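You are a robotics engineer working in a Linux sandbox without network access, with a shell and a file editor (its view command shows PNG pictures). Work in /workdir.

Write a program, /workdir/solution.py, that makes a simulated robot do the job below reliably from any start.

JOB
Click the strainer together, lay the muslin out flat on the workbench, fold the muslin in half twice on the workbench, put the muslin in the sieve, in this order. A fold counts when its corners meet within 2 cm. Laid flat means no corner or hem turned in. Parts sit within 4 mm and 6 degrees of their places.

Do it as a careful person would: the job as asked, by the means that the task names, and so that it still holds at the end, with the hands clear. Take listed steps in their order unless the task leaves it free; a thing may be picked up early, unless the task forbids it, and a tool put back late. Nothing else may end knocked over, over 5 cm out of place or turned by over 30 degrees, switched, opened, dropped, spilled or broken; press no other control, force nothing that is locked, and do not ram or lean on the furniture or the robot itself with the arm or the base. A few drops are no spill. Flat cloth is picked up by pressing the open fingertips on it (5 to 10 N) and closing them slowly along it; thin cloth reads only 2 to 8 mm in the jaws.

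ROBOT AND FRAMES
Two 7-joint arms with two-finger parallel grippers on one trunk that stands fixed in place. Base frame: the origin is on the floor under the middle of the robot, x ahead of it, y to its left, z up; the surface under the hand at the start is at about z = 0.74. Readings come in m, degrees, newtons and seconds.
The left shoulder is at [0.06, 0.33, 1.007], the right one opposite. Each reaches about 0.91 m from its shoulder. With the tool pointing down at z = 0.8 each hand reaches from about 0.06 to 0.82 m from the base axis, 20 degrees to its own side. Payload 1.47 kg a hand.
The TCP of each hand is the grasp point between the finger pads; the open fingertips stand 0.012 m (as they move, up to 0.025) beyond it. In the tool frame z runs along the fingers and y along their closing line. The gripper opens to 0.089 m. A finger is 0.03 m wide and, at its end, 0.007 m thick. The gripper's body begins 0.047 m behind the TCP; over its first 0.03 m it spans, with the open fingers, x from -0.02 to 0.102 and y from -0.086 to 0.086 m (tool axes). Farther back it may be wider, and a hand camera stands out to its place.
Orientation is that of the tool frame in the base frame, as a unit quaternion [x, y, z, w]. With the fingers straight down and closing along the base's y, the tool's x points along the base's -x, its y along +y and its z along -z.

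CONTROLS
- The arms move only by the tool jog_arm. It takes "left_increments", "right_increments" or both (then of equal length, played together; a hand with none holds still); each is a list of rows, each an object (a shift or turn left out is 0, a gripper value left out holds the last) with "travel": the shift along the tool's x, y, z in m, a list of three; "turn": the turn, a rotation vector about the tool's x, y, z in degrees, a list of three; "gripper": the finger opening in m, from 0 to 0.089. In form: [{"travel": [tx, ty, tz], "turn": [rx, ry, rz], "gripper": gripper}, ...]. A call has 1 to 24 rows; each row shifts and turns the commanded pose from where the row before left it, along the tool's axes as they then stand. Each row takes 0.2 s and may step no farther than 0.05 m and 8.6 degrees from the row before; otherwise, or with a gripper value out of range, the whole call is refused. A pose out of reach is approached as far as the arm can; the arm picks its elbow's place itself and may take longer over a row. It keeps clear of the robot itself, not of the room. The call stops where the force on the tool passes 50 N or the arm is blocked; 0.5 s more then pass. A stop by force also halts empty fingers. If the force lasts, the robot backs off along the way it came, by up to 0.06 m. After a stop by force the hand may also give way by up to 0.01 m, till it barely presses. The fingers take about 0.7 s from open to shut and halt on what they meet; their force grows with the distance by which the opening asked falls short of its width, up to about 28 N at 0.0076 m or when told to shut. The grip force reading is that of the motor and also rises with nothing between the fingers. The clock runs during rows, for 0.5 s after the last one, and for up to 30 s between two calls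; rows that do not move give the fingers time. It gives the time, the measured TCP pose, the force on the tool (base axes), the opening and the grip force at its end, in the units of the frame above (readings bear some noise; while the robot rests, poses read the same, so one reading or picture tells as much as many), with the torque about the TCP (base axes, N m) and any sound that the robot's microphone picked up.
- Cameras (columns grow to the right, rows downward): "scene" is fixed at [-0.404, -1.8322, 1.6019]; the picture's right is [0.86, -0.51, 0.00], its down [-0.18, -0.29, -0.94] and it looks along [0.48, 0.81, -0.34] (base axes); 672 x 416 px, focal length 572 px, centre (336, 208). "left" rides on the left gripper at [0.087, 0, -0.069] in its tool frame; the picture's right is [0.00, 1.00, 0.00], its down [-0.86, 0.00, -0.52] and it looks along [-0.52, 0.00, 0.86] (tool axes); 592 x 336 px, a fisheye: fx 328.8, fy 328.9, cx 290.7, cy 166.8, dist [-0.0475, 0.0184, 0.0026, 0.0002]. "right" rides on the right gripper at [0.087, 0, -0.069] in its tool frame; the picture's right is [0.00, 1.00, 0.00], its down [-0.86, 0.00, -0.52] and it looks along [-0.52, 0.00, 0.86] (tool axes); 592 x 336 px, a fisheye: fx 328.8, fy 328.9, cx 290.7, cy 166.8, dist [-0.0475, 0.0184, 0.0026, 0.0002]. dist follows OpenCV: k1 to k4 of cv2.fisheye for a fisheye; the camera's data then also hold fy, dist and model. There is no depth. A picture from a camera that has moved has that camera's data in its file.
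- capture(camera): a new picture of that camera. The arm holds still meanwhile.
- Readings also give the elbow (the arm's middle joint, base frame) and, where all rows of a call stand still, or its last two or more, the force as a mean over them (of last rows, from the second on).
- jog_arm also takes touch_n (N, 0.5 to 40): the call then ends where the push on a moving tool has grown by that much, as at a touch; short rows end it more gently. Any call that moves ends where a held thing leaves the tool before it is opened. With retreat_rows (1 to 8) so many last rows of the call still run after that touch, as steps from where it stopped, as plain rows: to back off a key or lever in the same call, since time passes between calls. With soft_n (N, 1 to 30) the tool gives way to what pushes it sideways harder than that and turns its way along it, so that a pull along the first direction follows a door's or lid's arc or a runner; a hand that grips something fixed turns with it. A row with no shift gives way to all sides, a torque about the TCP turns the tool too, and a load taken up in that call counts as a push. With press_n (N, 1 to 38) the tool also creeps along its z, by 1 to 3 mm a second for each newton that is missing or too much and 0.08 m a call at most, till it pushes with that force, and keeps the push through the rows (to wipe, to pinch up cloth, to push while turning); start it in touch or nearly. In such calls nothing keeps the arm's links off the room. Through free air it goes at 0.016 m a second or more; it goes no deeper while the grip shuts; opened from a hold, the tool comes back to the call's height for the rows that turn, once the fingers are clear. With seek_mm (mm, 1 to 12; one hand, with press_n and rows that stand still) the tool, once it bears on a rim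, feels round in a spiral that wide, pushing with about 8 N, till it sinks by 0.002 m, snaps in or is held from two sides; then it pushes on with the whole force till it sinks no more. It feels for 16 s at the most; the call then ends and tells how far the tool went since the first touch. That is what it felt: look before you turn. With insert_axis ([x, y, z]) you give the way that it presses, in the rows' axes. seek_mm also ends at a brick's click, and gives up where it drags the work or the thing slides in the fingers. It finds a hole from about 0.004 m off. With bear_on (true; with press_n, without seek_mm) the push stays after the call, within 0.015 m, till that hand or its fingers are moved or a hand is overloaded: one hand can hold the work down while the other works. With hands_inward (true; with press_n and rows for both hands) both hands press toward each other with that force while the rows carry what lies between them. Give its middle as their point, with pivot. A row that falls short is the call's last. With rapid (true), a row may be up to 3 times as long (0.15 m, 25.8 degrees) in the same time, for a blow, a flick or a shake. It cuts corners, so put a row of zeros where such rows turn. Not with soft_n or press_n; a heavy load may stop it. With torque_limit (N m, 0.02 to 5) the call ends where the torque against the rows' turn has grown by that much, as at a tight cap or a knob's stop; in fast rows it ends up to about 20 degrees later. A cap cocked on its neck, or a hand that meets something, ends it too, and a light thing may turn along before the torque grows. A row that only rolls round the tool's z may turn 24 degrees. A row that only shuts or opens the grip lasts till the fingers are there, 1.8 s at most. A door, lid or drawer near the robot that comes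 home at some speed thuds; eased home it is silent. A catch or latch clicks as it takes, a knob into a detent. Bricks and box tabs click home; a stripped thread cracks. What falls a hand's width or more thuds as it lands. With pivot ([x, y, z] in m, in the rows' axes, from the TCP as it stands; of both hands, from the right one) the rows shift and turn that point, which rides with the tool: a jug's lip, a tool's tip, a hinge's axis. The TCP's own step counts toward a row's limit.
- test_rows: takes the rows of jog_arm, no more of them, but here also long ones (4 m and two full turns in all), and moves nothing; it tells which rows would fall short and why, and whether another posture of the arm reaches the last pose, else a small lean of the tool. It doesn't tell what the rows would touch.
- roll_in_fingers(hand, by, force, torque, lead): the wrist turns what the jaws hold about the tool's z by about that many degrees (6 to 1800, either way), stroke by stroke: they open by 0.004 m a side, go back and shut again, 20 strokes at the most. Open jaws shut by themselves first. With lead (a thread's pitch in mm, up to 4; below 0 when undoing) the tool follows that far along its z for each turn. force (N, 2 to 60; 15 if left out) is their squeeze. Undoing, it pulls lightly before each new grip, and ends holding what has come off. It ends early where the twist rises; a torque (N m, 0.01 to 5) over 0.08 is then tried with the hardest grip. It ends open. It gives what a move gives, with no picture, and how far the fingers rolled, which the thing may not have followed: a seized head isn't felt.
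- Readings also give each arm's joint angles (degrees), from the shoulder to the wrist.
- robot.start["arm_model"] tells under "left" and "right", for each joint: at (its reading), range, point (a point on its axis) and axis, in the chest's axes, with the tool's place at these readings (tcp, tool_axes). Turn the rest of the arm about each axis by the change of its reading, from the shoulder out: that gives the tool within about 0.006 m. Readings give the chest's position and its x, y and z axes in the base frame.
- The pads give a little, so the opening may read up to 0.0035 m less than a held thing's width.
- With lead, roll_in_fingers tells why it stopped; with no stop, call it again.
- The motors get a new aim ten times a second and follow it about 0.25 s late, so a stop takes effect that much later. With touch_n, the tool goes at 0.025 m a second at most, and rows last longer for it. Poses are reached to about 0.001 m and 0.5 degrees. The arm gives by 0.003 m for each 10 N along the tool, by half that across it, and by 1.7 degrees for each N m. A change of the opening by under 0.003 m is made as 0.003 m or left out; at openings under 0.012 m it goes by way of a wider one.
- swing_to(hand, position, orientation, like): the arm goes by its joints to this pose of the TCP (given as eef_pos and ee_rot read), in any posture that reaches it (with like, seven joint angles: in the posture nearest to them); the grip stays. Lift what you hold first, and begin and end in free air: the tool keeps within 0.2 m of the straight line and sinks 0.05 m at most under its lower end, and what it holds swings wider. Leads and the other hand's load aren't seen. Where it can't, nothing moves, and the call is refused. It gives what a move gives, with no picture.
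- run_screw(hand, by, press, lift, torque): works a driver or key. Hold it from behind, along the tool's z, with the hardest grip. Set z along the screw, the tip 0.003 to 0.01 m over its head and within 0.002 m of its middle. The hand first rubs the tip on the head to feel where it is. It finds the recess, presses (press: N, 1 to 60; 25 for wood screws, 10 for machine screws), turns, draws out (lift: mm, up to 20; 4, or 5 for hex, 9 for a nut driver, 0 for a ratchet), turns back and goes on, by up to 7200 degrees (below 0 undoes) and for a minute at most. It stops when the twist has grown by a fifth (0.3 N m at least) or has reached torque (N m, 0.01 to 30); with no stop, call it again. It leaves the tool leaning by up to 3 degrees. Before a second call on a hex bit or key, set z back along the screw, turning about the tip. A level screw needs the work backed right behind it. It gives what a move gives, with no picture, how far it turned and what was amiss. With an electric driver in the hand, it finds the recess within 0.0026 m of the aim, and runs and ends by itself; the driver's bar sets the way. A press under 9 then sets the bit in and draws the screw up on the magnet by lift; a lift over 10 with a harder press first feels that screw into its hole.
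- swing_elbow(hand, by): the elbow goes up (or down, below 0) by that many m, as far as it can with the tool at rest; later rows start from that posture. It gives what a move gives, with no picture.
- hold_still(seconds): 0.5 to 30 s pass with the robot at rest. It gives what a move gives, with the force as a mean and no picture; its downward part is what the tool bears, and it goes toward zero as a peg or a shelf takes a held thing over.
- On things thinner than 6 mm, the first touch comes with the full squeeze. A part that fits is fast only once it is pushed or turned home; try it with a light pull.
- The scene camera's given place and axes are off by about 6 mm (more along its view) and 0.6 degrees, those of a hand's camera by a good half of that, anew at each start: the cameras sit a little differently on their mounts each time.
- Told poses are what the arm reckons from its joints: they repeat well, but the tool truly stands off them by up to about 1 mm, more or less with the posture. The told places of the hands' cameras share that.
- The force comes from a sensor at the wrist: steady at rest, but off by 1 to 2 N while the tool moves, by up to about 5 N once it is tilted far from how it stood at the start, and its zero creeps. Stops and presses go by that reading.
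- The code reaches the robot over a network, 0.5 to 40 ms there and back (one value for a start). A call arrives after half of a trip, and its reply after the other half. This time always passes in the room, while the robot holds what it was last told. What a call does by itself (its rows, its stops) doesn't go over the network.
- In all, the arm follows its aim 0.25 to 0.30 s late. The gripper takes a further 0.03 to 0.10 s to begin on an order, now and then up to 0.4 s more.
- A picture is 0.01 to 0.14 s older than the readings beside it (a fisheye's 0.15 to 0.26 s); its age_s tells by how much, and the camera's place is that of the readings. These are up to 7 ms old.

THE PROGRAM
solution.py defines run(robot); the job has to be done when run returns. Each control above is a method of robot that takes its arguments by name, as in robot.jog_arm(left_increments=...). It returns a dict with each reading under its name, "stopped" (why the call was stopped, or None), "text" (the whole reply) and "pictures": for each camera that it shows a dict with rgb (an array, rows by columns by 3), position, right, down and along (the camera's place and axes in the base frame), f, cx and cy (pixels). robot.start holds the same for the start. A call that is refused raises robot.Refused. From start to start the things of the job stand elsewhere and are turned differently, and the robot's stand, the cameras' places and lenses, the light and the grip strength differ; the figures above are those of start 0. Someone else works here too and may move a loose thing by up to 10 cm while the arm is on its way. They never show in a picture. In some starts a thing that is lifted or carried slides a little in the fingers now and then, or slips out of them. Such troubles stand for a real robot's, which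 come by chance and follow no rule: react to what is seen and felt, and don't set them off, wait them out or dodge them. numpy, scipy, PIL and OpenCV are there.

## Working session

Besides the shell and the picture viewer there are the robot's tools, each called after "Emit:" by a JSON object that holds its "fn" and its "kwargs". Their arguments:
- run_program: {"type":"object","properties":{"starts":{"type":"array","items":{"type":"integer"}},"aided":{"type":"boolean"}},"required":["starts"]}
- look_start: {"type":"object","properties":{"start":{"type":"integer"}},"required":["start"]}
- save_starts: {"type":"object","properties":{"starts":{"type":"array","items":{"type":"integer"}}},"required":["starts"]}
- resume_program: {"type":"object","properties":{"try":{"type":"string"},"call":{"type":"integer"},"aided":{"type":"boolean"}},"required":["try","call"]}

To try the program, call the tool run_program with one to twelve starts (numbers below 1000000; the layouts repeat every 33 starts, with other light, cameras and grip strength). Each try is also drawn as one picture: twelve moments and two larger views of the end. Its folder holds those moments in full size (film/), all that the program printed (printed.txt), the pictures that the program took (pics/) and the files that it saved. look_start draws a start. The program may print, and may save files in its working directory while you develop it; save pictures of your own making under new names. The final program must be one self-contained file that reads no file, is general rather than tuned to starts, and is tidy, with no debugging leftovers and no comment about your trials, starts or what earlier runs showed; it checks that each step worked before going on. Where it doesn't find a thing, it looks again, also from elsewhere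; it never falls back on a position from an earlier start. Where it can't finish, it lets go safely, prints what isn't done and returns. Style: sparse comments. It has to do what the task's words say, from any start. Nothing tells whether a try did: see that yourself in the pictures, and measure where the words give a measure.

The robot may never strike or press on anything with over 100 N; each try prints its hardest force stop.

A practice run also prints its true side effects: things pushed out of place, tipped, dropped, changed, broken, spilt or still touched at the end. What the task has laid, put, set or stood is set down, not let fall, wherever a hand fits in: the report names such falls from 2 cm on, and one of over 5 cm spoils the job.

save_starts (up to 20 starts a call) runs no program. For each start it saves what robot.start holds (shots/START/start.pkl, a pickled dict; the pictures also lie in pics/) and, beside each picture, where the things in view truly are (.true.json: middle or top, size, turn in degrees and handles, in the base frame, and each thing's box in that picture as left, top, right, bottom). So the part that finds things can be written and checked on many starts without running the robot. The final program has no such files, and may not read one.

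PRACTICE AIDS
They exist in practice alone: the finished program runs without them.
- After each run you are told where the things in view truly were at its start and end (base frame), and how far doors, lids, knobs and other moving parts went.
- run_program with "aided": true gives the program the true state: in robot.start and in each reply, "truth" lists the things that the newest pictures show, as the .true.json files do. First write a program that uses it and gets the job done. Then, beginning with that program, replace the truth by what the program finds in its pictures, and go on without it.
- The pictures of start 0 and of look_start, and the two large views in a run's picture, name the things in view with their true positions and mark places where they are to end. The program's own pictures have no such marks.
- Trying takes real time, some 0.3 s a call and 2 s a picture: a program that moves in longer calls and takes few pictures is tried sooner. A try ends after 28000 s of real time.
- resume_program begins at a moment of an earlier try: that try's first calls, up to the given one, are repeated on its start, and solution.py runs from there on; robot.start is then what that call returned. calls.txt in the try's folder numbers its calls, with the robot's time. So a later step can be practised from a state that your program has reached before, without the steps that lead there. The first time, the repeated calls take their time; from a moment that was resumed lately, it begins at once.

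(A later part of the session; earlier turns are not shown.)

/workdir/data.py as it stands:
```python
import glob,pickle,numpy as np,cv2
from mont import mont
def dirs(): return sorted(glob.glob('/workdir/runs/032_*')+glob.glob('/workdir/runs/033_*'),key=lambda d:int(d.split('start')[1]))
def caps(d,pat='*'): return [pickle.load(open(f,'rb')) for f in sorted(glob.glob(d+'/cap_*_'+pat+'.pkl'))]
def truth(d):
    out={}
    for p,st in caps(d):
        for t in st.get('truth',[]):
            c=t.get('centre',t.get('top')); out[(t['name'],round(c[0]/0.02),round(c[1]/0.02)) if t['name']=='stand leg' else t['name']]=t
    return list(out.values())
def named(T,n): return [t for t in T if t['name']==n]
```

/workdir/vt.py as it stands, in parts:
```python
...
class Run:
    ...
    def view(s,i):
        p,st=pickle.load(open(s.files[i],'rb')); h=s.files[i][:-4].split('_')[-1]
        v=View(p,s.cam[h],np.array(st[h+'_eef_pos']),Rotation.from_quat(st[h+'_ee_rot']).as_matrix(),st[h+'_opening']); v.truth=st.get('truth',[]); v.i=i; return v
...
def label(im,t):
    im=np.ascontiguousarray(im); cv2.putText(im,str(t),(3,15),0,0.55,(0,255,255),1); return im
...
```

```bash
cd /workdir; cat src/f_build.py src/y_run.py src/z_dev.py; cat mkstate.py; cat build.sh lg.sh ed.py; cut -c1-200 state.py
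```

```text
# ---------------------------------------------------------------- the strainer

Move = namedtuple('Move', 'pick place goal socket')


def carried(pose, body, goal):
    """Where the hand is once the body that it holds has come to the goal."""
    T = goal.R @ body.R.T
    return Pose(goal.p + T @ (pose.p - body.p), T @ pose.R, pose.opening)


def riding(body, start, end):
    """Where the held body is once the hand has gone from start to end."""
    T = end.R @ start.R.T
    return Body(body.kind, end.p + T @ (body.p - start.p), T @ body.R)


def holds(part, heights, width, depth, normal, yaws, pitches, slack=0.016):
    """Hand poses about points on the part's axis, with the fingertips so deep beyond them."""
    for height, yaw, pitch in lattice(heights, yaws, pitches):
        R = ori(yaw, pitch)
        sine, cosine = R[:, 0] @ normal, -R[:, 2] @ normal
        if cosine > (0.5 if normal is UP else 0.85):
            x = -0.012 * sine
            z = tip(width) - (depth - (0.015 - abs(x)) * abs(sine)) / cosine
            yield Pose(part.place([0, 0, height]) - R @ [x, 0, z], R, min(width + slack, OPEN))


def grasps(part):
    """Holds that are exact enough to put the part into its socket."""
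    if part.tilt < 10:
        turns = range(0, 360, 15), (0, 12, 24, -12)
    else:
        turns = heading(part.axis) + np.array([0, 180]), (-24, -18, -10, 0, 15, 30, 45, 52, 58, 64)
    if part.kind is LEG:
        shape = ([0.052], 0.022, 0.018, part.axis) if part.tilt < 45 else ([0.048], 0.022, 0.0085, UP)
    else:
        shape = ([0.027], 0.015, 0.008, part.axis) if part.tilt < 70 else ([0.0125], 0.030, 0.009, UP)
    return list(holds(part, *shape, *turns))


def rough_grasps(part):
    """Holds that only serve to get a fallen part out of a tight place."""
    across, pitches = heading(part.axis) + np.array([0, 180]), (-18, -10, 0, 15, 30)
    if part.kind is PLUG:
        return list(holds(part, [0.016], 0.034, 0.007, UP, across[0] + np.arange(0, 360, 30), pitches, 0.010))
    return [*holds(part, (0.020, 0.034, 0.048, 0.060, 0.072), 0.022, 0.005, UP, across, pitches, 0.009),
            *holds(part, [0.041], 0.082, 0.005, UP, across + 90, pitches)]


class Assembly:
    """The right hand brings the basin to the middle and watches it; the left one clicks the parts into it."""

    def __init__(self, rig, bench):
        self.rig, self.bench, self.arm = rig, bench, rig.left
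        self.reference = None

    def run(self):
        bench = self.bench
        attempt(self.rig, self.fetch_basin, 4, lambda: bench.find_basin(self.rig.right, bench.basin.p))
        attempt(self.rig, lambda: self.locate_basin(calibrate=True), 3)
        for _ in range(16):
            if len(bench.filled) < len(SOCKETS):
                attempt(self.rig, self.next_part, 6, self.look_again)
        if len(bench.filled) < len(SOCKETS):
            raise Failed('not all parts are in')
        attempt(self.rig, self.locate_basin, 3)
        attempt(self.rig, self.mount_tray, 6, self.look_again)

    def look_again(self):
        bench = self.bench
        for shift in np.roll((0, -0.14, 0.15), bench.searches):
            views = bench.survey(shift) + [self.rig.right.look()]
            views += [self.arm.look(look_pose(xyz(bench.basin.p, BENCH), 0.40, yaw, -10)) for yaw in (70, 180)]
            trays = [find_square(TRAY, views, foot, 'xyzuvw') for foot in (BOARD, BENCH + 0.045, BENCH + 0.08)]
            bench.tray = max(filter(None, trays), key=lambda tray: tray.match, default=bench.tray)
            if norm(bench.tray.p - bench.basin.p) > 0.2:
                bench.basin = find_square(BASIN, views[-3:], BENCH, 'xyw') or bench.basin
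            bench.take_stock(views)
            if len(bench.parts) + len(bench.filled) == len(SOCKETS) and any(trays):
                break
            bench.searches += 1
        if norm(bench.tray.p - bench.basin.p) > 0.2:
            self.locate_basin()

    def locate_basin(self, calibrate=False):
        """Measures the basin from above and notes how the watching camera sees it there."""
        bench = self.bench
        before = self.rig.right.look(look_pose(bench.basin.p, 0.47, 270, -40))
        near = (find_square(BASIN, [before], BENCH, 'xyw') or bench.basin).p
        basin = not calibrate and find_square(BASIN, self.arm.look_round(near, 0.20, (-85, 85)), BENCH, 'xyw')
        if basin:
            bench.basin = basin
        else:
            bench.find_basin(self.arm, near)
        self.reference = bench.basin, before
        check(bench.basin)  #D
        if norm(self.watched_basin().p - bench.basin.p) > 0.002:
            raise Failed('the basin does not stand still')

    def watched_basin(self):
        return follow(*self.reference, self.rig.right.look(), [self.bench.tray]) or self.bench.basin

    def room_for_basin(self):
        """How far toward the left hand the basin can slide."""
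        bench = self.bench
        bench.map_obstacles(but=bench.basin)
        ahead = lattice(np.linspace(-0.115, 0.115, 24), [0.120, 0.130], [0.004])
        goal = np.array([bench.front + 0.135, min(bench.basin.p[1], 0.03), BENCH])
        while bench.overlap(ahead + goal)[-1] < 0 and goal[1] < 0.03:
            goal[1] += 0.005
        return Body(BASIN, goal, np.eye(3))

    def fetch_basin(self):
        goal = self.room_for_basin()
        park(self.arm)
        drag(self.rig.right, self.bench.basin, goal)
        self.bench.basin = goal

    def cost(self, pose):
        lean, yaw = lean_and_yaw(pose.R)
        wrist = pose.p - pose.R[:, 2] * WRIST
        if norm(lean) > 74 or wrist[0] < 0.14 or wrist[1] < self.bench.basin.p[1] - 0.15:
            return np.inf
        strain = max(0, abs(wrap(yaw - self.arm.outward(pose.p))) - 110)
        return self.bench.tightness(pose) + 0.3 * norm(lean) + 0.012 * lean @ lean + 0.3 * strain

    def usable(self, poses):
        """The poses that the hand can take, with their costs, the easiest first."""
        rated = sorted(((self.cost(pose), pose) for pose in poses), key=lambda pair: pair[0])
        return [(cost, pose) for cost, pose in rated if cost < np.inf and self.arm.reaches(pose, raised(pose, 0.08))]

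    def plan(self, part, picks, goals):
        """The easiest way within reach to bring the part to one of the goals, given as (cost, body, socket)."""
        options = []
        for cost, pick in picks[:60]:
            for extra, goal, socket in goals:
                place = carried(pick, part, goal)
                twist = np.diff([wrap(lean_and_yaw(pose.R)[1] - self.arm.outward(pose.p)) for pose in (pick, place)])[0]
                options.append((cost + extra + self.cost(place) + 0.08 * abs(twist), Move(pick, place, goal, socket)))
        options.sort(key=lambda pair: pair[0])
        return next((m for cost, m in options if cost < np.inf and self.arm.reaches(m.place, raised(m.place, 0.08))), None)

    def plan_direct(self, part):
        places = self.bench.basin.place(SOCKETS)
        sockets = [0] if part.kind is PLUG else [i for i in (1, 3, 2, 4) if i not in self.bench.filled]
        upright = turn(swing(part.axis, UP)) @ part.R
        picks = self.usable(grasps(part)) if part.tilt < 100 else []
        for choice in [[i] for i in sockets] if part.tilt < 10 else [sockets]:
            goals = [(0, Body(part.kind, places[i], spin(a) @ upright), i) for i in choice for a in range(0, 360, 15)]
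            if move := self.plan(part, picks, goals):
                return move
        return None

    def plan_by_way(self, part):
        """Puts the part down again, where and how it can then go straight in if that is possible."""
        tilt = max(t for t in part.kind.rests if t <= 90)
        spots = self.bench.free_spots(part.centre, 0.6 * part.kind.length)
        picks = self.usable(grasps(part))
        for spot in spots[:30:2] if picks else ():
            goals = [laid(part, spot, tilt, direction) for direction in range(0, 360, 30)]
            goals = [(self.cost(onward.pick), goal, None) for goal in goals if (onward := self.plan_direct(goal))]
            if move := self.plan(part, picks, goals):
                return move
        tilt = min(part.kind.rests, key=lambda rest: abs(rest - part.tilt))
        spots = sorted((p for p in spots if norm(p - part.centre) > 0.05), key=lambda p: abs(norm(p - self.arm.shoulder) - 0.6))
        goals = [laid(part, spot, tilt, direction) for spot in spots[:3] for direction in range(0, 360, 45)]
        goals = [(-10 * len(self.usable(grasps(goal))), goal, None) for goal in goals]
        return self.plan(part, picks or self.usable(rough_grasps(part)), goals)

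    def plan_part(self, part, planners):
        self.bench.map_obstacles(but=part)
        return next(filter(None, (planner(part) for planner in planners)), None)

    def choose_part(self):
        bench = self.bench
        queue = sorted(bench.parts, key=lambda part: (part.tilt > 10, part.kind is LEG, norm(part.p - bench.basin.p)))
        planners = self.plan_direct, self.plan_by_way
        return next((part for planner in planners for part in queue if self.plan_part(part, [planner])), None)

    def next_part(self):
        bench, arm = self.bench, self.arm
        if self.room_for_basin().p[1] > bench.basin.p[1] + 0.04:
            self.fetch_basin()
            self.locate_basin()
        guess = self.choose_part()
        if guess is None:
            raise Failed('no further part is seen within reach')
        arm.loosen()
        part = refit_part(guess, arm.look_round(guess.centre, 0.15, (-80, 80)), [bench.tray], bench.supports(guess))
        if part is None:
            raise Failed(f'the {guess.kind.name} is not where it was seen')
        check(part)  #D
        bench.parts[bench.parts.index(guess)] = part
        gaps = norm((bench.basin.place(SOCKETS) - part.p)[:, :2])
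        if gaps.min() < 0.004 and part.tilt < 10 and (part.kind is LEG) == (gaps.argmin() > 0):
            bench.parts.remove(part)
            self.push_on(xyz(part.p, BENCH + SOCKETS[0, 2] + part.kind.length))
            return bench.filled.add(gaps.argmin())
        move = self.plan_part(part, [self.plan_direct, self.plan_by_way])
        if move is None:
            raise Failed(f'the {part.kind.name} cannot be gripped')
        log('plan', part.kind.name, move.socket, [(pose.p, round(norm(lean_and_yaw(pose.R)[0])), round(lean_and_yaw(pose.R)[1]), self.bench.tightness(pose)) for pose in move[:2]])  #D
        move = self.pick(part, move, [bench.tray])
        bench.parts.remove(part)
        if move.socket is None:
            self.set_down(part, move)
            bench.parts.append(move.goal)
        else:
            self.insert(part, move)

    def pick(self, body, move, blockers):
        """Grips the body; gives the move as it is with the hold that was got."""
        arm, pose = self.arm, move.pick
        arm.travel(raised(pose, 0.07)._replace(opening=OPEN))
        seen = fit(body, [arm.look()], 'xy', (12, 5, 2.5), blockers)
        log('before pick', (seen.p - body.p) * 1000, seen.match)  #D
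        if seen.match < 0.22 or norm(seen.p - body.p) > 0.006:
            raise Failed(f'the {body.kind.name} has moved')
        arm.grip(pose.opening)
        if arm.move(raised(pose, 0.05), pose, step=0.005, touch_n=6) and arm.p[2] > pose.p[2] + 0.005:
            arm.move(raised(pose, 0.07))
            raise Failed(f'the fingers met something over the {body.kind.name}')
        arm.grip(0)
        log('picked', arm.opening)  #D
        if not arm.holding:
            raise Failed(f'the {body.kind.name} is not in the fingers')
        pose = raised(pose, arm.p[2] - pose.p[2])
        return move._replace(pick=pose, place=carried(pose, body, move.goal))

    def carry(self, body, move, above):
        """Carries the body gently: low, round tall things, and away from the edge of the bench."""
        bench, arm = self.bench, self.arm
        load = body.kind.points if body.kind is not TRAY else lattice(*[np.linspace(-0.112, 0.112, 12)] * 2, [0])
        load = np.r_[(body.place(load) - move.pick.p) @ move.pick.R, hand_points(0.02)]
        straight = arm.between(move.pick, move.place._replace(opening=None), 0.012)
        sideways = np.cross(UP, move.place.p - move.pick.p)
        sideways /= max(norm(sideways), 0.25)
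        phase = np.linspace(0, np.pi, len(straight))
        ways = []
        for bow, skew in lattice(np.linspace(-0.15, 0.15, 11), np.linspace(-0.06, 0.06, 5)):
            aside = bow * np.sin(phase) + skew * np.sin(2 * phase)
            path = [pose._replace(p=pose.p + sideways * by) for pose, by in zip(straight, aside)]
            lift = np.array([max(bench.overlap(load @ pose.R.T + pose.p)[2] + 0.020, 0.015) for pose in path])
            places = np.array([pose.p for pose in path])
            brink = 1 + 6 * ramp(bench.front - places[:, 0], -0.16, -0.02) + 50 * ramp(bench.front - places[:, 0], -0.04, 0)
            lift[0], lift[-1] = max(lift[0], arm.p[2] - move.pick.p[2]), max(lift[-1], above)
            lift = ndimage.maximum_filter1d(lift, 5, mode='nearest')
            ways.append((((lift + 0.01) * brink)[1:] @ norm(np.diff(places, axis=0)), list(map(raised, path, lift))))
        ways.sort(key=lambda way: way[0])
        path = next((path for _, path in ways if arm.reaches(*path[2:-2:2])), ways[0][1])
        log('carry', [(pose.p * 1000).round().astype(int).tolist() for pose in path[::4]])  #D
        try:
            arm.move(*path, raised(straight[-1], above), step=0.018)
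        except Short:
            arm.unwind()
            arm.travel(raised(straight[-1], above))
        if not arm.holding:
            raise Failed(f'the {body.kind.name} slipped out')

    def release(self, pose):
        self.arm.grip(pose.opening)
        self.arm.move(raised(self.arm.pose, 0.075), step=0.025)

    def set_down(self, body, move):
        self.carry(body, move, 0.020)
        self.arm.move(raised(move.place, -0.004)._replace(opening=None), step=0.002, touch_n=3)
        self.release(move.place)

    def set_aside(self, move):
        """Takes the part away from its socket and stands it on the bench."""
        self.arm.move(raised(move.place, 0.052)._replace(opening=None), step=0.01)
        for spot in self.bench.free_spots(np.array([0.58, 0.3, BENCH]), 0.035):
            goals = [(0, Body(move.goal.kind, xyz(spot, BENCH), spin(a) @ move.goal.R), None) for a in range(0, 360, 30)]
            if aside := self.plan(move.goal, [(0, move.place)], goals):
                return self.set_down(move.goal, aside)

    def bring(self, body, move, above):
        """Carries the body over its place on the basin, and follows the basin if that has shifted."""
        bench = self.bench
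        for _ in range(3):
            self.carry(body, move, above)
            if body.kind is TRAY:
                bench.tray = riding(body, move.pick, self.arm.pose)
            basin = self.watched_basin()
            check(basin, 'watched at hover'), check(riding(body, move.pick, self.arm.pose), 'in hand')  #D
            place = carried(move.place, bench.basin, basin)
            body, move = move.goal, Move(move.place, place, riding(move.goal, move.place, place), move.socket)
            bench.basin = basin
            bench.map_obstacles(but=bench.tray if body.kind is TRAY else None)
            if norm(move.place.p - move.pick.p) < 0.008:
                break
            above += 0.012
        return move

    def insert(self, part, move):
        arm, rig = self.arm, self.rig
        move = self.bring(part, move, 0.052)
        seat = move.place._replace(opening=None)
        rig.snapped = False
        arm.move(raised(seat, 0.042 if part.kind is LEG else 0.026), step=0.01)
        arm.move(seat, step=0.004, touch_n=4)
        log('first stop', (arm.p - seat.p) * 1000)  #D
        for force, options in (9, {}), (18, {}), (18, {'seek_mm': 6}):
            if not rig.snapped:
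                arm.press(force, 8, **options)
        log('pressed', (arm.p - seat.p) * 1000, rig.snapped)  #D
        if arm.p[2] > seat.p[2] + 0.004 and not rig.snapped:
            self.set_aside(move)
            raise Failed(f'the {part.kind.name} did not go in')
        self.release(move.place)
        if not rig.snapped:
            self.push_on(self.watched_basin().place(SOCKETS[move.socket]) + UP * part.kind.length)
        if not rig.snapped:
            raise Failed(f'the {part.kind.name} did not click')
        self.bench.filled.add(move.socket)

    def push_on(self, point):
        """Pushes a part home with the shut fingers and checks that its top is then at this point."""
        arm = self.arm
        pose = arm.leaned(point, ori(self.bench.basin.yaw + 90), tip(0), 0.06)
        arm.travel(raised(pose, 0.04)._replace(opening=0))
        if touched := arm.move(raised(pose, -0.006), step=0.004, touch_n=4):
            arm.press(22, 8)
        proud = arm.p[2] - pose.p[2]
        log('push_on', touched, round(proud, 4), self.rig.snapped)  #D
        arm.move(raised(arm.pose, 0.055), step=0.015)
        if not touched or abs(proud) > 0.004:
            raise Failed('a part is not home')

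    def mount_tray(self):
        """The tray slips over the pegs of the legs; it is on when it stands square over the basin at its height."""
        bench, arm = self.bench, self.arm
        for _ in range(3):
            arm.loosen()
            views = arm.look_round(bench.tray.p, 0.24, (-85, 85))
            tray = bench.tray = find_square(TRAY, views, bench.tray.p[2], 'xyzuvw') or bench.tray
            bench.basin = self.watched_basin()
            seat = Body(TRAY, bench.basin.p + UP * TRAY_SEAT, spin(tray.yaw - wrap(tray.yaw - bench.basin.yaw, 90)))
            check(tray), check(bench.basin)  #D
            if tray.match and norm(tray.place(SOCKETS) - seat.place(SOCKETS)).max() < 0.008:
                return self.push_on(seat.p + UP * MESH)
            self.put_tray_on(tray)
        raise Failed('the tray is not on the legs')

    def put_tray_on(self, tray):
        bench, arm = self.bench, self.arm
        bench.map_obstacles(but=tray)
        picks = [Pose(tray.place(toward(a) * 0.11 + UP * 0.048), tray.R @ ori(a + flip, pitch), 0.03)
                 for a in range(0, 360, 90) for flip in (90, -90) for pitch in (0, 15)]
        goals = [(0, Body(TRAY, bench.basin.p + UP * TRAY_SEAT, spin(a) @ bench.basin.R), None) for a in range(0, 360, 90)]
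        move = self.plan(tray, self.usable(picks), goals)
        if move is None:
            raise Failed('the tray cannot be gripped')
        move = self.bring(tray, self.pick(tray, move, []), 0.026)
        held = riding(move.goal, move.place, arm.pose)
        seen = fit(held, [arm.look(), self.rig.right.look()], reaches=(14, 7, 3, 2))
        check(seen, 'seen in hand')  #D
        if seen.match > 0.5 and norm(seen.place(SOCKETS) - held.place(SOCKETS)).max() > 0.004:
            held = seen
        seat = carried(arm.pose, held, move.goal)
        arm.move(raised(seat, 0.020), step=0.004)
        arm.move(seat, step=0.003, touch_n=5)
        log('tray stop', (arm.p - seat.p) * 1000)  #D
        self.release(move.place)
        bench.tray = move.goal


def laid(part, spot, tilt, direction):
    """The part resting on the bench at this spot, turned no more than that takes."""
    goal = resting(part.kind, spot, tilt, direction, BENCH + 0.001)
    level = turn(np.cross(UP, toward(heading(part.axis))) * (tilt - part.tilt))
    return Body(part.kind, goal.p, spin(direction - heading(part.axis)) @ level @ part.R)


def park(arm):
    arm.travel(Pose(np.array([0.36, arm.shoulder[1] * 1.3, BENCH + 0.26]), ori(180), OPEN))


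def drag(arm, body, goal):
    """Slides the basin, or the tray with all that is under it, over the bench by its right wall."""
    yaw = wrap(body.yaw, 90)
    body = Body(body.kind, body.p, spin(yaw))
    wall = body.kind.points[-1] * [0, -1, 1] + [0, 0.002, 0.008]
    for pitch in (0, 15, -15):
        hold = Pose(body.place(wall), ori(180 + yaw, pitch), 0.036)
        if arm.reaches(hold, carried(hold, body, goal)):
            break
    arm.travel(raised(hold, 0.09)._replace(opening=OPEN))
    seen = fit(body, [arm.look()], 'xy', (12, 5, 2.5))
    log('before drag', (seen.p - body.p) * 1000, seen.match)  #D
    if seen.match < 0.25 or norm(seen.p - body.p) > 0.008:
        raise Failed(f'the {body.kind.name} has moved')
    arm.move(raised(hold, 0.026))
    if arm.move(hold, step=0.005, touch_n=6):
        raise Failed(f'the fingers met the {body.kind.name}')
    arm.grip(0)
    if not arm.holding or arm.opening > 0.009:
        raise Failed(f'the wall of the {body.kind.name} is not in the fingers')
    arm.move(carried(hold, body, goal)._replace(opening=None), step=0.015)
    arm.grip(hold.opening)
    arm.move(raised(arm.pose, 0.08))


def let_go(rig):
    """Sets down whatever the hands hold, and lifts them clear."""
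    for arm in rig.left, rig.right:
        if arm.holding:
            with suppress(Short):
                arm.move(raised(arm.pose, BENCH + 0.027 - arm.p[2]), step=0.005, touch_n=3)
        if arm.p[2] < BENCH + 0.19:
            arm.grip(min(OPEN, arm.opening + 0.014))
            try:
                arm.move(raised(arm.pose, 0.08), step=0.02)
            except Short:
                arm.unwind()


def attempt(rig, step, times, recover=None):
    """Does the step; after a failure it lets go, recovers and tries again."""
    for turn_number in range(times):
        try:
            if turn_number:
                let_go(rig)
                recover and recover()
            return step()
        except Failed as trouble:
            if turn_number == times - 1:
                raise
            print(f'trying again: {trouble}')


def run(robot):
    rig = Rig(robot)
    bench = Bench(rig)
    for arm in rig.right, rig.left:
        arm.unwind()
    bench.explore()
    Assembly(rig, bench).run()
    park(rig.left)


# ================= dev hooks
import pickle as _pk, time as _tm, traceback as _tb
np.set_printoptions(precision=4, suppress=True, linewidth=250, legacy='1.25')
_S = {'t': 0, 'truth': [], 'n': 0, 'calls': 0, 'all': {}}
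_print = print
def log(*a):
    with open('log.txt', 'a') as f: _print('%6.1f #%d' % (_S['t'], _S['calls']), *a, file=f)
def print(*a): _print(*a); log('PRINT', *a)
_NAMES = {'basin': 'catch basin', 'tray': 'mesh tray', 'leg': 'stand leg', 'plug': 'drain plug'}
def check(b, *a):
    T = [t for t in _S['truth'] if t['name'] == _NAMES[b.kind.name]]
    if not T: return log('CHECK', b.kind.name, b.centre, 'tilt %.0f m %.2f' % (b.tilt, b.match), *a)
    t = min(T, key=lambda t: norm(t['centre'] - b.centre))
    log('CHECK', b.kind.name, b.centre.round(3), 'err', ((b.centre - t['centre']) * 1000).round(1), 'tilt %.0f/%d' % (b.tilt, t['tilt']), 'yaw %.1f' % wrap(b.yaw - t['yaw'], 90) if b.kind in (TRAY, BASIN) else '', 'm %.2f' % b.match, *a)
def true(name): return [t for t in _S['truth'] if t['name'] == name]
def cloth(*a):
    for m in _S['truth']:
        if m['name'] == 'muslin':
            c = np.array(m['own_corners']); log('CLOTH', *a, (c * 1000).round().astype(int).tolist(), 'top', m['top_z'], 'open', m['lies_open'], 'sides', (norm(c - np.roll(c, -1, 0)) * 1000).round().astype(int)); return c
MODEL = {'left': {'at': [122.15, -31.5, -97.94, 101.9, -32.36, 75.69, -148.24], 'range': [[-175.0, 175.0], [-116.0, 118.0], [-175.0, 175.0], [-3.0, 181.0], [-175.0, 175.0], [-95.0, 178.0], [-175.0, 175.0]], 'point': [[0.06, 0.33, 0.0], [0.06, 0.33, 0.0], [0.1415, 0.4596, 0.2498], [0.1888, 0.4372, 0.246], [0.5066, 0.2894, 0.2251], [0.5066, 0.2894, 0.2251], [0.5714, 0.2495, 0.1282]], 'axis': [[0.0, 0.0, -1.0], [0.8467, -0.5321, 0.0], [-0.278, -0.4424, -0.8527], [0.3325, 0.7885, -0.5175], [-0.8245, 0.5094, 0.2464], [0.5259, 0.8505, 0.0016], [-0.0015, -0.0009, 1.0]], 'slides': [False, False, False, False, False, False, False], 'tcp': [0.5717, 0.2497, -0.0216], 'tool_axes': [[-1.0, -0.0004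, -0.0015], [-0.0004, 1.0, 0.0009], [0.0015, 0.0009, -1.0]]}, 'right': {'at': [82.83, -23.05, -51.71, 124.88, -18.96, 70.91, -140.16], 'range': [[-175.0, 175.0], [-116.0, 118.0], [-175.0, 175.0], [-3.0, 181.0], [-175.0, 175.0], [-95.0, 178.0], [-175.0, 175.0]], 'point': [[0.06, -0.33, 0.0], [0.06, -0.33, 0.0], [0.0457, -0.4438, 0.2696], [0.0903, -0.4193, 0.2823], [0.3732, -0.2157, 0.2395], [0.3732, -0.2157, 0.2395], [0.4315, -0.167, 0.1425]], 'axis': [[0.0, 0.0, 1.0], [-0.9922, 0.1249, 0.0], [-0.0489, -0.3884, 0.9202], [-0.5246, 0.794, 0.3073], [0.7252, 0.6058, -0.3272], [-0.6411, 0.7675, 0.0002], [-0.0003, 0.0, -1.0]], 'slides': [False, False, False, False, False, False, False], 'tcp': [0.4315, -0.167, -0.0073], 'tool_axes': [[-1.0, -0.0005, 0.0003], [-0.0005, 1.0, 0.0001], [-0.0003, 0.0, -1.0]]}}
class _Spy:
    def __init__(s, robot):
        s.r = robot; s.start = dict(robot.start); s.Refused = robot.Refused; s.last = dict(robot.start)
        if 'arm_model' not in s.start: s.start.update(s.hold_still(seconds=0.5), arm_model=MODEL)
    def __getattr__(s, name):
        def f(**k):
            r = getattr(s.r, name)(**k); _S['calls'] += 1
            s.last.update(r); _S['t'] = s.last['time']
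            if r.get('truth'): _S['truth'] = r['truth']; _S['all'].update({t['name']: t for t in r['truth']})
            extra = [l[:150] for l in r['text'].split('\n') if not l.startswith(('time', 'left_', 'right_', 'chest', 'right joints', 'left joints', 'truth', 'taken', 'stops so far', 'head pan')) and 'as much as was asked' not in l]
            if name in ('jog_arm', 'swing_to'):
                for h in HANDS:
                    if h + '_increments' in k or k.get('hand') == h:
                        log('   .', h[0], np.array(r[h + '_eef_pos']), np.round(r[h + '_joint angles']).astype(int), 'F', r[h + '_contact_force'], 'g', r[h + '_opening'], r[h + '_grip_force'], {a: b for a, b in k.items() if a[-2:] in ('_n', 'mm')} or '')
            if extra: log('!!', extra)
            if name == 'capture':
                _S['n'] += 1; _pk.dump((r['pictures'][k['camera']], {a: b for a, b in s.last.items() if a != 'pictures'}), open('cap_%03d_%s.pkl' % (_S['calls'], k['camera']), 'wb'))
            return r
        return f
_run = run
def run(robot):
    t = _tm.time()
    try: _run(_Spy(robot))
    except Exception as e: log(_tb.format_exc()); _print('EXC', repr(e))
    log('END wall %.0f cpu %.0f' % (_tm.time() - t, _tm.process_time()))
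import sys,base64,zlib
from vt import *
out={}
for a in sys.argv[1:]:
    n,s=map(int,a.split('_')); r=Run(n,s); rig,b,L=rebuild(r)
    out[round(b.front,2),round(b.side,2)]=dict(floor=b.floor,front=b.front,side=b.side,board=(b.board.p,b.board.R),home=(b.home.p,b.home.R),cam={h:(r.cam[h].offset,r.cam[h].wood) for h in HANDS})
    print(a,b.front,b.side)
open('state.py','w').write('_STATE = %r\n'%base64.b64encode(zlib.compress(pickle.dumps(out),9))+'''
def restore(robot):
    import base64, zlib
    rig = Rig(robot); b = Bench(rig); robot.capture(camera='scene'); robot.capture(camera='right')
    w = _S['all']['workbench']; key = (w['top'][0] - 0.40, w['top'][1] - 0.75)
    S = _pk.loads(zlib.decompress(base64.b64decode(_STATE))); s = S[min(S, key=lambda k: norm(np.subtract(k, key)))]
    b.floor, b.front, b.side, b.board, b.home = s['floor'], s['front'], s['side'], Body(PLANK, *s['board']), Body(BASIN, *s['home'])
    for a in rig.arms: a.camera.offset, a.camera.wood = s['cam'][a.name]
    t = _S['all']['mesh tray']; R = spin(wrap(t['yaw'], 90))
    b.tray, b.basin = Body(TRAY, xyz(t['centre'], BENCH + TRAY_SEAT), R), Body(BASIN, xyz(t['centre'], BENCH), R)
    return rig, b, Muslin(rig, b)
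''')
#!/bin/bash
cd /workdir
if [ "$1" = final ]; then cat src/[a-y]_*.py | grep -v '  #D$' > solution.py; else cat src/[a-y]_*.py "$@" src/z_dev.py > solution.py; fi
python3 -c "import solution" && wc -l solution.py
#!/bin/bash
# lg.sh run start [from_call to_call]
awk -v a=${3:-0} -v b=${4:-99999} '{n=substr($2,2)+0; if ($2 ~ /^#/ && n>=a && n<=b) print}' /workdir/runs/$(printf %03d $1)_start$2/log.txt | sed -E 's/ +/ /g; s/^ ?[0-9.]+ //; s/\[ /[/g; s/ \]/]/g; s/array//g' | cut -c1-${W:-170}
import sys
def rep(f,a,b,n=1):
    f='/workdir/src/'+f; s=open(f).read()
    assert s.count(a)>=1 and (n==0 or s.count(a)==n),(f,a[:60],s.count(a))
    open(f,'w').write(s.replace(a,b))
def block(f,a,z,b):
    """replace from the start of a up to the start of z"""
    f='/workdir/src/'+f; s=open(f).read(); assert s.count(a)==1,(a,s.count(a)); i=s.index(a); j=s.index(z,i+1) if z else len(s)
    open(f,'w').write(s[:i]+b+s[j:])
_STATE = b'eNrs3QuYXmV56P1BDtUECwgBhZZggY3ZgIgJ1gPmVuNmRwIhTEKOk3MmM5PMZDKHHCaTwwwaKIIaJbQ0ustWUy9LMUWlSkoFbGSLYsqHlMYibk3gwyoR0UL0E3v5rXvGqYgEM8kaMjP50esnkgPrfWdW7Ptfz7Pu1XHEDT+o6P5rzcbXXXfikmUNS9teP

def restore(robot):
    import base64, zlib
    rig = Rig(robot); b = Bench(rig); robot.capture(camera='scene'); robot.capture(camera='right')
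    w = _S['all']['workbench']; key = (w['top'][0] - 0.40, w['top'][1] - 0.75)
    S = _pk.loads(zlib.decompress(base64.b64decode(_STATE))); s = S[min(S, key=lambda k: norm(np.subtract(k, key)))]
    b.floor, b.front, b.side, b.board, b.home = s['floor'], s['front'], s['side'], Body(PLANK, *s['board']), Body(BASIN, *s['home'])
    for a in rig.arms: a.camera.offset, a.camera.wood = s['cam'][a.name]
    t = _S['all']['mesh tray']; R = spin(wrap(t['yaw'], 90))
    b.tray, b.basin = Body(TRAY, xyz(t['centre'], BENCH + TRAY_SEAT), R), Body(BASIN, xyz(t['centre'], BENCH), R)
    return rig, b, Muslin(rig, b)
```

```bash
cd /workdir; cat vt.py; ls; ls runs/040_start18 runs/040_start18/*/ | head -60
```

```text
import glob,time
exec(''.join(open(f).read() for f in sorted(glob.glob('/workdir/src/[a-y]_*.py'))))
from data import dirs,caps,truth,named,mont,pickle
np.set_printoptions(precision=4,suppress=True,linewidth=200)
def views(d,pat,h,cam):
    return [View(p,cam,np.array(st[h+'_eef_pos']),Rotation.from_quat(st[h+'_ee_rot']).as_matrix(),st[h+'_opening']) for p,st in caps(d,pat)]
def body_of(t):
    k={'catch basin':BASIN,'mesh tray':TRAY,'stand leg':LEG,'drain plug':PLUG}[t['name']]
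    R=spin(t['yaw'])@turn([t['tilt'] if t['tilt']>10 else 0,0,0])
    return Body(k,np.array(t['centre'])-R[:,2]*k.length/2,R)
def draw(v,bodies,f=None,z=1):
    im=(v.rgb[...,::-1] if f is None else np.dstack([np.clip(getattr(v,f)*200,0,255)]*3)).astype(np.uint8).copy()
    im[v.clear<1]//=2; im[v.clear<1]+=np.uint8([40,0,40])
    im=cv2.resize(im,None,fx=z,fy=z,interpolation=cv2.INTER_CUBIC)
    for b in bodies:
        for u in v.project(b.place(v.outline(b)[0])):
            x,y=((u+0.5)*z-0.5).round().astype(int)
            if 0<=x<im.shape[1] and 0<=y<im.shape[0]: im[y,x]=(255,255,0)
    return im
def crop(v,b,f=None,size=0.06,px=300):
    uv=v.project(b.centre); k=size*330/norm(v.pose()[0]-b.centre); z=px/2/k
    im=(v.rgb[...,::-1] if f is None else np.dstack([np.clip(getattr(v,f)*200,0,255)]*3)).astype(np.uint8).copy()
    M=np.array([[z,0,px/2-uv[0]*z],[0,z,px/2-uv[1]*z]]); im=cv2.warpAffine(im,M,(px,px),flags=cv2.INTER_CUBIC)
    for u in v.project(b.place(v.outline(b)[0])): cv2.circle(im,tuple(((M@np.r_[u,1])*16).astype(int).tolist()),10,(255,200,0),-1,cv2.LINE_AA,4)
    return im
log=check=cloth=lambda *a:None
import os,re
class Run:
    def __init__(s,n,start=None):
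        s.d=sorted(glob.glob('/workdir/runs/%03d_start%s'%(n,'*' if start is None else start)))[0]; s.cam={h:Camera() for h in HANDS}
        s.files={int(os.path.basename(f).split('_')[1]):f for f in glob.glob(s.d+'/cap_*.pkl')}; s.ids=sorted(s.files); s.log=open(s.d+'/log.txt').read()
        for h in HANDS:
            k=[i for i in s.ids if h in os.path.basename(s.files[i])]
            if k: s.view(k[0])
        for h,m in zip(('right','left'),re.findall(r'CHECK basin.* m \S+ \[(.*)\]',s.log)): s.cam[h].offset=np.array(m.split(),float)*[.001,.001,.001,1,1,1]
    def view(s,i):
        p,st=pickle.load(open(s.files[i],'rb')); h=s.files[i][:-4].split('_')[-1]
        v=View(p,s.cam[h],np.array(st[h+'_eef_pos']),Rotation.from_quat(st[h+'_ee_rot']).as_matrix(),st[h+'_opening']); v.truth=st.get('truth',[]); v.i=i; return v
    def views(s,a,b): return [s.view(i) for i in s.ids if a<=i<=b]
def label(im,t):
    im=np.ascontiguousarray(im); cv2.putText(im,str(t),(3,15),0,0.55,(0,255,255),1); return im
def fake_rig():
    from truth import start
    class R_: pass
    r=R_(); r.start=start(0); return Rig(r)
def rebuild(r):
    rig=fake_rig(); b=Bench(rig)
    R=[r.view(i) for i in r.ids if 'right' in r.files[i][-10:]][:5]; L=[r.view(i) for i in r.ids if 'left' in r.files[i][-10:]]
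    V=L[:7]; b.basin=b.home=find_square(BASIN,R,BENCH,'xyw'); b.tray=find_square(TRAY,V,BOARD,'xyzw'); b.board=find_board(V,[b.tray,b.basin]); b.map_floor(V,R); b.take_stock(V)
    return rig,b,L
def showmap(b,k=0,extra=()):
    im=cv2.applyColorMap(np.uint8(np.clip((b.maps[k]-0.73)*2500,0,255)),cv2.COLORMAP_TURBO)
    for p in extra: cv2.circle(im,tuple(cell_of(p).round().astype(int).tolist()),1,(255,255,255),-1)
    return np.ascontiguousarray(im[20:380,300:760][::-1,::-1])
build.sh
data.py
e1.py
e2.py
ed.py
feat.py
lay.py
lg.sh
lib0.py
lib1.py
mkstate.py
mont.py
pics
runs
shots
show.py
solution.py
src
start0
state.py
t1.py
t10.py
t11.py
t12.py
t13.py
t14.py
t15.py
t16.py
t17.py
t2.py
t3.py
t4.py
t5.py
t6.py
t7.py
t8.py
t9.py
tmp
truth.py
vt.py
x1.py
x2.py
x3.py
runs/040_start18:
calls.txt
cap_001_scene.pkl
cap_002_right.pkl
cap_006_right.pkl
cap_009_right.pkl
cap_012_right.pkl
cap_022_right.pkl
cap_025_right.pkl
cap_030_left.pkl
cap_031_right.pkl
film
film.png
log.txt
pics
printed.txt
solution.py

runs/040_start18/film/:
00_0s.png
01_27s.png
02_52s.png
03_77s.png
04_100s.png
05_124s.png
06_156s.png
07_198s.png
08_250s.png
09_293s.png
10_362s.png
11_428s.png

runs/040_start18/pics/:
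276_scene.json
276_scene.png
277_right.json
277_right.png
281_right.json
281_right.png
284_right.json
284_right.png
287_right.json
287_right.png
298_right.json
298_right.png
301_right.json
301_right.png
306_left.json
306_left.png
307_right.json
307_right.png
```

```bash
cd /workdir; cat > t18.py <<'E'
import sys
from vt import *
n,s=map(int,sys.argv[1:3]); r=Run(n,s); ids=list(map(int,sys.argv[3:]))
ims=[label(r.view(i).rgb[...,::-1].astype(np.uint8),i) for i in ids]
while len(ims)%2: ims.append(ims[0]*0)
cv2.imwrite('tmp/a.png',np.vstack([np.hstack(ims[i:i+2]) for i in range(0,len(ims),2)]))
E
python3 t18.py 40 18 30 31
```

```text
(no output)
```

View /workdir/tmp/a.png

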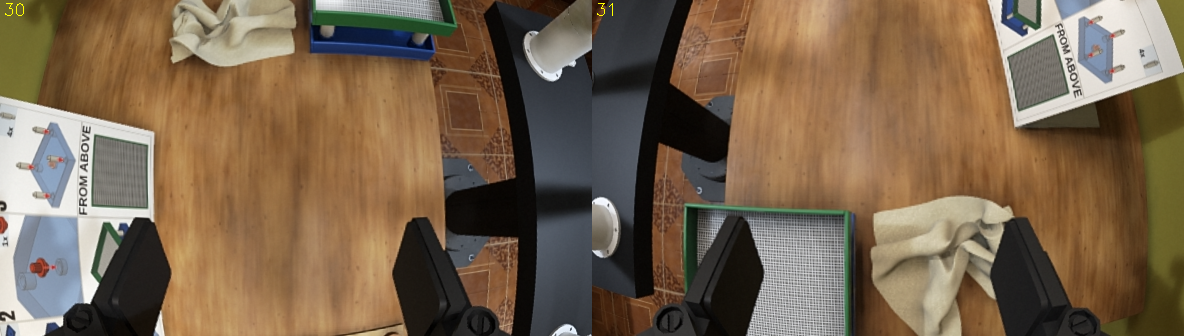

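```bash
cd /workdir; ls runs | tr '\n' ' '; grep -n "def " runs/026*/solution.py | tail -30; awk '/^def scoop/,0' runs/026*/solution.py | head -90
```

```text
003_start1 004_start7 005_start7 006_start7 007_start7 008_start7 009_start7 010_start7 011_start7 012_start7 013_start7 014_start7 015_start7 016_start7 017_start7 018_start7 019_start7 020_start7 021_start7 022_start7 023_start7 024_start7 025_start7 026_start7 027_start7 028_start7 029_start7 030_start7 031_start7 032_start100 032_start101 032_start102 032_start103 032_start104 032_start105 032_start106 032_start107 032_start108 032_start109 032_start110 032_start99 033_start111 033_start114 033_start117 033_start119 033_start120 033_start128 034_start1 035_start1 035_start12 035_start18 035_start20 035_start29 035_start4 035_start5 035_start7 036_start12 036_start14 036_start17 036_start18 036_start20 036_start29 036_start4 036_start5 037_start14 038_start18 038_start2 038_start20 038_start26 038_start29 038_start9 039_start9 040_start18 50:    def ortho(s, centre, half, z=0.74, res=0.001):
58:    def __init__(s, model, origin, axes):
66:    def fk(s, q):
74:    def ik(s, p, R, q):
88:    def posture(s, p, R):
95:    def __init__(s, robot):
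101:    def pos(s, h): return np.array(s.s[h + '_eef_pos'], float)
102:    def rot(s, h): return Rot.from_quat(s.s[h + '_ee_rot']).as_matrix()
103:    def force(s, h): return np.array(s.s[h + '_contact_force'])
104:    def take(s, r):
110:    def rows(s, h, poses):
117:    def play(s, paths, **k):
126:    def go(s, ways, step=0.04, ang=7.5, **k):
142:    def move(s, h, p, R=None, g=None, **k): return s.go({h: [(p, R, g)]}, **k)
143:    def swing(s, h, p, R):
148:    def grip(s, h, g): return s.move(h, None, None, g)
149:    def cap(s, c, name=None):
155:    def thing(s, name): return [t for t in s.truth if t['name'] == name]
156:    def cloth(s):
166:def look_pose(target, dist, yaw, lean=0.0, aim=25.0):
172:def pinch(b, h, xy, R, w=0.04, n=7, pics=True):
181:def pinchN(b, spec, w, n=7, rows=12):
187:def slide(b, h, xy, yaw, d, turn, n=3):
196:def az(v): return np.degrees(np.arctan2(v[1], v[0]))
197:def wrap(a): return (a + 180) % 360 - 180
198:def scoop(b, h, XE, Y, yaw=-90):
201:    def low(x, z, w): return (np.array([x, Y, z]) + sg * R[:, 1] * w / 2 - R[:, 2] * tip(w), R, w)
204:def tipat(x, y, z, roll, yaw=-90):
207:def run(robot):
223:    def T(d, z, roll):
def scoop(b, h, XE, Y, yaw=-90):
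    sg = 1 if yaw == -90 else -1
    R = ori(yaw, 0, -33 * sg); W = 0.085
    def low(x, z, w): return (np.array([x, Y, z]) + sg * R[:, 1] * w / 2 - R[:, 2] * tip(w), R, w)
    b.go({h: [low(XE - 0.02, 0.82, W), low(XE - 0.036, 0.745, W), low(XE - 0.024, 0.725, W), low(XE - 0.004, 0.712, W)]}, step=0.02)
    b.play({h: [low(XE - 0.004, z, W) for z in np.linspace(0.712, 0.745, 7)] + [low(XE - 0.004, 0.745, g) for g in np.linspace(W, 0.0, 12)]})
def tipat(x, y, z, roll, yaw=-90):
    R = ori(yaw, 0, roll if yaw == -90 else -roll); return (np.array([x, y, z]) - R[:, 2] * 0.0245, R, None)
TURN = -132; HALF = 0.112; OVER = 0.034; DY = 0
def run(robot):
    b = Bot(robot)
    XE = 0.24
    h = 'right'
    b.swing('left', [0.35, 0.40, 1.0], ori(-90))
    mid = np.array([0.466, 0.002])
    slide(b, h, mid, -60, np.array([XE - OVER + HALF, 0.0]) - mid, TURN * 1.03)
    b.cap(h); c = b.cloth(); print(b.thing('muslin')[0]['centre'])
    p, R = look_pose([0.42, 0.15, 0.82], 0.45, 100 - 360, 55)
    b.swing(h, p, R)
    h = 'left'
    b.swing(h, [0.30, 0.08, 0.93], ori(-90, 0, -20))
    Y = c[:, 1].mean() + DY
    scoop(b, h, XE, Y)
    b.cap('right'); b.cap(h); b.cloth()
    L = 2 * HALF - 0.028; Z = 0.767; A = 4 + 45
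    def T(d, z, roll):
        p, R, _ = tipat(d - HALF + 0.035, 0, z, roll)
        return (rot('z', A) @ p + [0.542, 0.324, 0], rot('z', A) @ R, None)
    for w in ([tipat(XE + 0.01, Y, 0.80, -45), tipat(XE + 0.06, Y, 0.74 + L + 0.02, -35)], [tipat(0.5, 0.1, 0.85 + L, -35), T(L, Z + L + 0.05, -35)],
              [T(L * 0.9, Z + L, -35), T(L * 0.6, Z + L * 0.65, -45)], [T(L * 0.2, Z + L * 0.3, -45), T(0, Z + 0.03, -33)]):
        b.go({h: w}, step=0.02)
        b.cap('right'); b.cap(h); b.cloth()
    b.grip(h, 0.025)
    b.move(h, b.pos(h) - b.rot(h)[:, 2] * 0.08, step=0.015)
    b.cap('right'); b.cap(h); b.cloth()
```

```bash
cd /workdir; sed -n 172,196p runs/026*/solution.py; cat runs/026*/printed.txt | cut -c1-250 | tail -30; for i in 018 019 020 021 022; do echo == $i; awk '/^def run/,0' runs/$i*/solution.py | head -30; done | cut -c1-220 | tail -70
```

```text
def pinch(b, h, xy, R, w=0.04, n=7, pics=True):
    z = R[:, 2]
    b.go({h: [(xyz(xy, 0.74) - z * (tip(w) + 0.06), R, w), (xyz(xy, 0.74) - z * (tip(w) + 0.008), R, w)]})
    if pics: b.cap(h)
    b.move(h, xyz(xy, 0.74) - z * (tip(w) - 0.01), R, w, touch_n=3, step=0.002)
    P, R = b.pos(h), b.rot(h)
    b.play({h: [(P, R, w)] * 3 + [(P, R, g) for g in np.linspace(w, 0, 9)[1:]] + [(P, R, 0)] * 2}, press_n=n)
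    if pics: b.cap(h); b.cloth()

def pinchN(b, spec, w, n=7, rows=12):
    at = lambda h, d: xyz(spec[h][0], 0.74 + d) - spec[h][1][:, 2] * tip(w)
    b.go({h: [(at(h, 0.04), spec[h][1], w), (at(h, 0.010), spec[h][1], w)] for h in spec})
    for h in spec: b.move(h, at(h, -0.01), spec[h][1], w, touch_n=3, step=0.002)
    b.play({h: [(b.pos(h), b.rot(h), g) for g in [w] * 3 + list(np.linspace(w, 0, rows + 1)[1:]) + [0, 0]] for h in spec}, press_n=n)

def slide(b, h, xy, yaw, d, turn, n=3):
    w = 0.089; R = ori(yaw)
    b.move(h, xyz(xy, 0.84), R, w)
    b.move(h, xyz(xy, 0.74 + tip(w) + 0.012), R, w)
    b.move(h, xyz(xy, 0.74 + tip(w) - 0.01), R, w, touch_n=1.5, step=0.0015)
    P, R = b.pos(h), b.rot(h)
    k = int(max(np.linalg.norm(d) / 0.012, abs(turn) / 5, 3))
    b.play({h: [(P, R)] * 1 + [(P + xyz(d, 0) * f, rot('z', turn * f) @ R) for f in np.linspace(0, 1, k + 1)[1:]]}, press_n=n)
    b.move(h, b.pos(h) + UP * 0.10)
def az(v): return np.degrees(np.arctan2(v[1], v[0]))
CLOTH 206.3 [[207, 5, 744], [207, 4, 743], [205, 7, 737], [208, 8, 750]] {'top_z': 0.755, 'lies_open': 0.26} sides [ 1  7 13  7] 0.0396 0.0888
[0.317, 0.0, 0.742]
CLOTH 218.0 [[216, 8, 769], [225, 4, 750], [227, 6, 747], [216, 7, 776]] {'top_z': 0.776, 'lies_open': 0.26} sides [21  4 31  7] 0.0079 0.0888
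CLOTH 221.0 [[285, 9, 985], [296, 5, 967], [299, 7, 964], [283, 8, 989]] {'top_z': 0.989, 'lies_open': 0.11} sides [21  5 30  5] 0.0032 0.0888
CLOTH 228.1 [[604, 402, 1041], [615, 407, 1023], [615, 411, 1020], [604, 400, 1045]] {'top_z': 1.045, 'lies_open': 0.1} sides [22  5 29  4] 0.0032 0.0888
CLOTH 230.3 [[552, 339, 917], [565, 347, 901], [566, 350, 898], [551, 337, 920]] {'top_z': 0.92, 'lies_open': 0.16} sides [22  4 30  4] 0.0032 0.0888
CLOTH 232.7 [[478, 254, 824], [488, 258, 806], [488, 262, 802], [477, 252, 828]] {'top_z': 0.828, 'lies_open': 0.25} sides [21  6 30  5] 0.0032 0.0888
CLOTH 235.4 [[457, 232, 777], [461, 230, 768], [459, 231, 768], [456, 234, 780]] {'top_z': 0.782, 'lies_open': 0.27} sides [10  2 13  4] 0.0252 0.0888
    p, R = look_pose([XE + 0.12, 0.0, 0.76], 0.38, -90 + 360, 55)
    b.swing('left', p, R)
    b.cap('left')
    R = ori(-90, 0, -45); z = R[:, 2]; w = 0.06
    T = np.array([XE - 0.003, 0.0, 0.743]); P = T - z * 0.0245
    b.go({h: [(P + [0.0, 0, 0.10], R, w), (P + [-0.02, 0, 0.03], R, w), (P + [-0.012, 0, 0.0], R, w), (P, R, w)]}, step=0.02, touch_n=8)
    b.cap('left'); b.cap(h); b.cloth()
    b.play({h: [(P, R, g) for g in np.linspace(w, 0, 8)]})
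    b.cap('left'); b.cap(h); b.cloth()
    b.move(h, P + [0.02, 0, 0.07], ori(-90, 0, -25), step=0.02)
    b.cap('left'); b.cap(h); b.cloth()
== 020
def run(robot):
    b = Bot(robot)
    h = 'right'; XE = 0.24
    def at(x, z, roll):
        R = ori(-90, 0, roll); return (np.array([x, 0, z]) - R[:, 2] * 0.0245, R, None)
    for w in ([at(0.26, 0.765, -15), at(0.29, 0.78, 10)], [at(0.34, 0.80, 30)], [at(0.40, 0.805, 35)], [at(0.46, 0.79, 35)], [at(0.505, 0.755, 30)]):
        b.go({h: w}, step=0.015)
        b.cap('left'); b.cap(h); b.cloth()
    b.grip(h, 0.02)
    b.move(h, b.pos(h) - b.rot(h)[:, 2] * 0.08, step=0.02)
    b.cap('left'); b.cap(h); b.cloth()
== 021
def run(robot):
    b = Bot(robot)
    h = 'right'; XE = 0.24; Y = -0.03
    for L in (35, 40, 45, 50):
      for w, zl in ((0.08, 0.70), (0.06, 0.71), (0.0, 0.742)):
        R = ori(-90, 0, -L)
        P = np.array([XE - 0.004, Y, zl]) + R[:, 1] * w / 2 - R[:, 2] * tip(w)
        r = robot.test_rows(right_increments=b.rows(h, [(P + UP * 0.1, R), (P, R)]))
        print(L, w, P, r['text'][:200])
    R = ori(-90, 0, -42)
    def low(x, z, w): return (np.array([x, Y, z]) + R[:, 1] * w / 2 - R[:, 2] * tip(w), R, w)
    b.go({h: [low(XE - 0.004, 0.82, 0.08), low(XE - 0.035, 0.75, 0.08), low(XE - 0.035, 0.70, 0.08), low(XE - 0.004, 0.70, 0.08)]}, step=0.02)
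    b.cap('left'); b.cap(h); b.cloth()
    b.play({h: [low(XE - 0.004, z, 0.08) for z in np.linspace(0.70, 0.742, 5)] + [low(XE - 0.004, 0.742, g) for g in np.linspace(0.08, 0.03, 6)]})
    b.cap('left'); b.cap(h); b.cloth()
    b.play({h: [low(XE - 0.004, 0.742, g) for g in np.linspace(0.03, 0, 5)]})
    b.cap('left'); b.cap(h); b.cloth()
    def at(x, z, roll):
        R = ori(-90, 0, roll); return (np.array([x, Y, z]) - R[:, 2] * 0.0245, R, None)
    for w in ([at(0.26, 0.765, -15), at(0.29, 0.78, 10)], [at(0.34, 0.80, 30)], [at(0.40, 0.805, 35),at(0.46, 0.79, 35)], [at(0.500, 0.755, 30)]):
        b.go({h: w}, step=0.015)
        b.cap('left'); b.cap(h); b.cloth()
    b.grip(h, 0.02)
    b.move(h, b.pos(h) - b.rot(h)[:, 2] * 0.08, step=0.02)
    b.cap('left'); b.cap(h); b.cloth()
== 022
def run(robot):
    b = Bot(robot)
    h = 'right'; XE = 0.24; Y = -0.003
    slide(b, h, [0.375, 0], -90, [0.007, 0], 1)
    R = ori(-90, 0, -33); W = 0.085
    def low(x, z, w): return (np.array([x, Y, z]) + R[:, 1] * w / 2 - R[:, 2] * tip(w), R, w)
    b.go({h: [low(XE - 0.02, 0.82, W), low(XE - 0.032, 0.745, W), low(XE - 0.022, 0.725, W), low(XE - 0.004, 0.712, W)]}, step=0.02)
    b.cap('left'); b.cap(h); b.cloth()
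    b.play({h: [low(XE - 0.004, z, W) for z in np.linspace(0.712, 0.745, 7)] + [low(XE - 0.004, 0.745, g) for g in np.linspace(W, 0.03, 8)]})
    b.cap('left'); b.cap(h); b.cloth()
    b.play({h: [low(XE - 0.004, 0.745, g) for g in np.linspace(0.03, 0, 5)]})
    b.cap('left'); b.cap(h); b.cloth()
    def at(x, z, roll):
        R = ori(-90, 0, roll); return (np.array([x, Y, z]) - R[:, 2] * 0.0245, R, None)
    for w in ([at(0.26, 0.765, -15), at(0.29, 0.78, 10)], [at(0.34, 0.80, 30)], [at(0.40, 0.805, 35),at(0.46, 0.79, 35)], [at(0.505, 0.755, 30)]):
        b.go({h: w}, step=0.015)
        b.cap('left'); b.cap(h); b.cloth()
    b.grip(h, 0.02)
    b.move(h, b.pos(h) - b.rot(h)[:, 2] * 0.08, step=0.02)
    b.cap('left'); b.cap(h); b.cloth()
```

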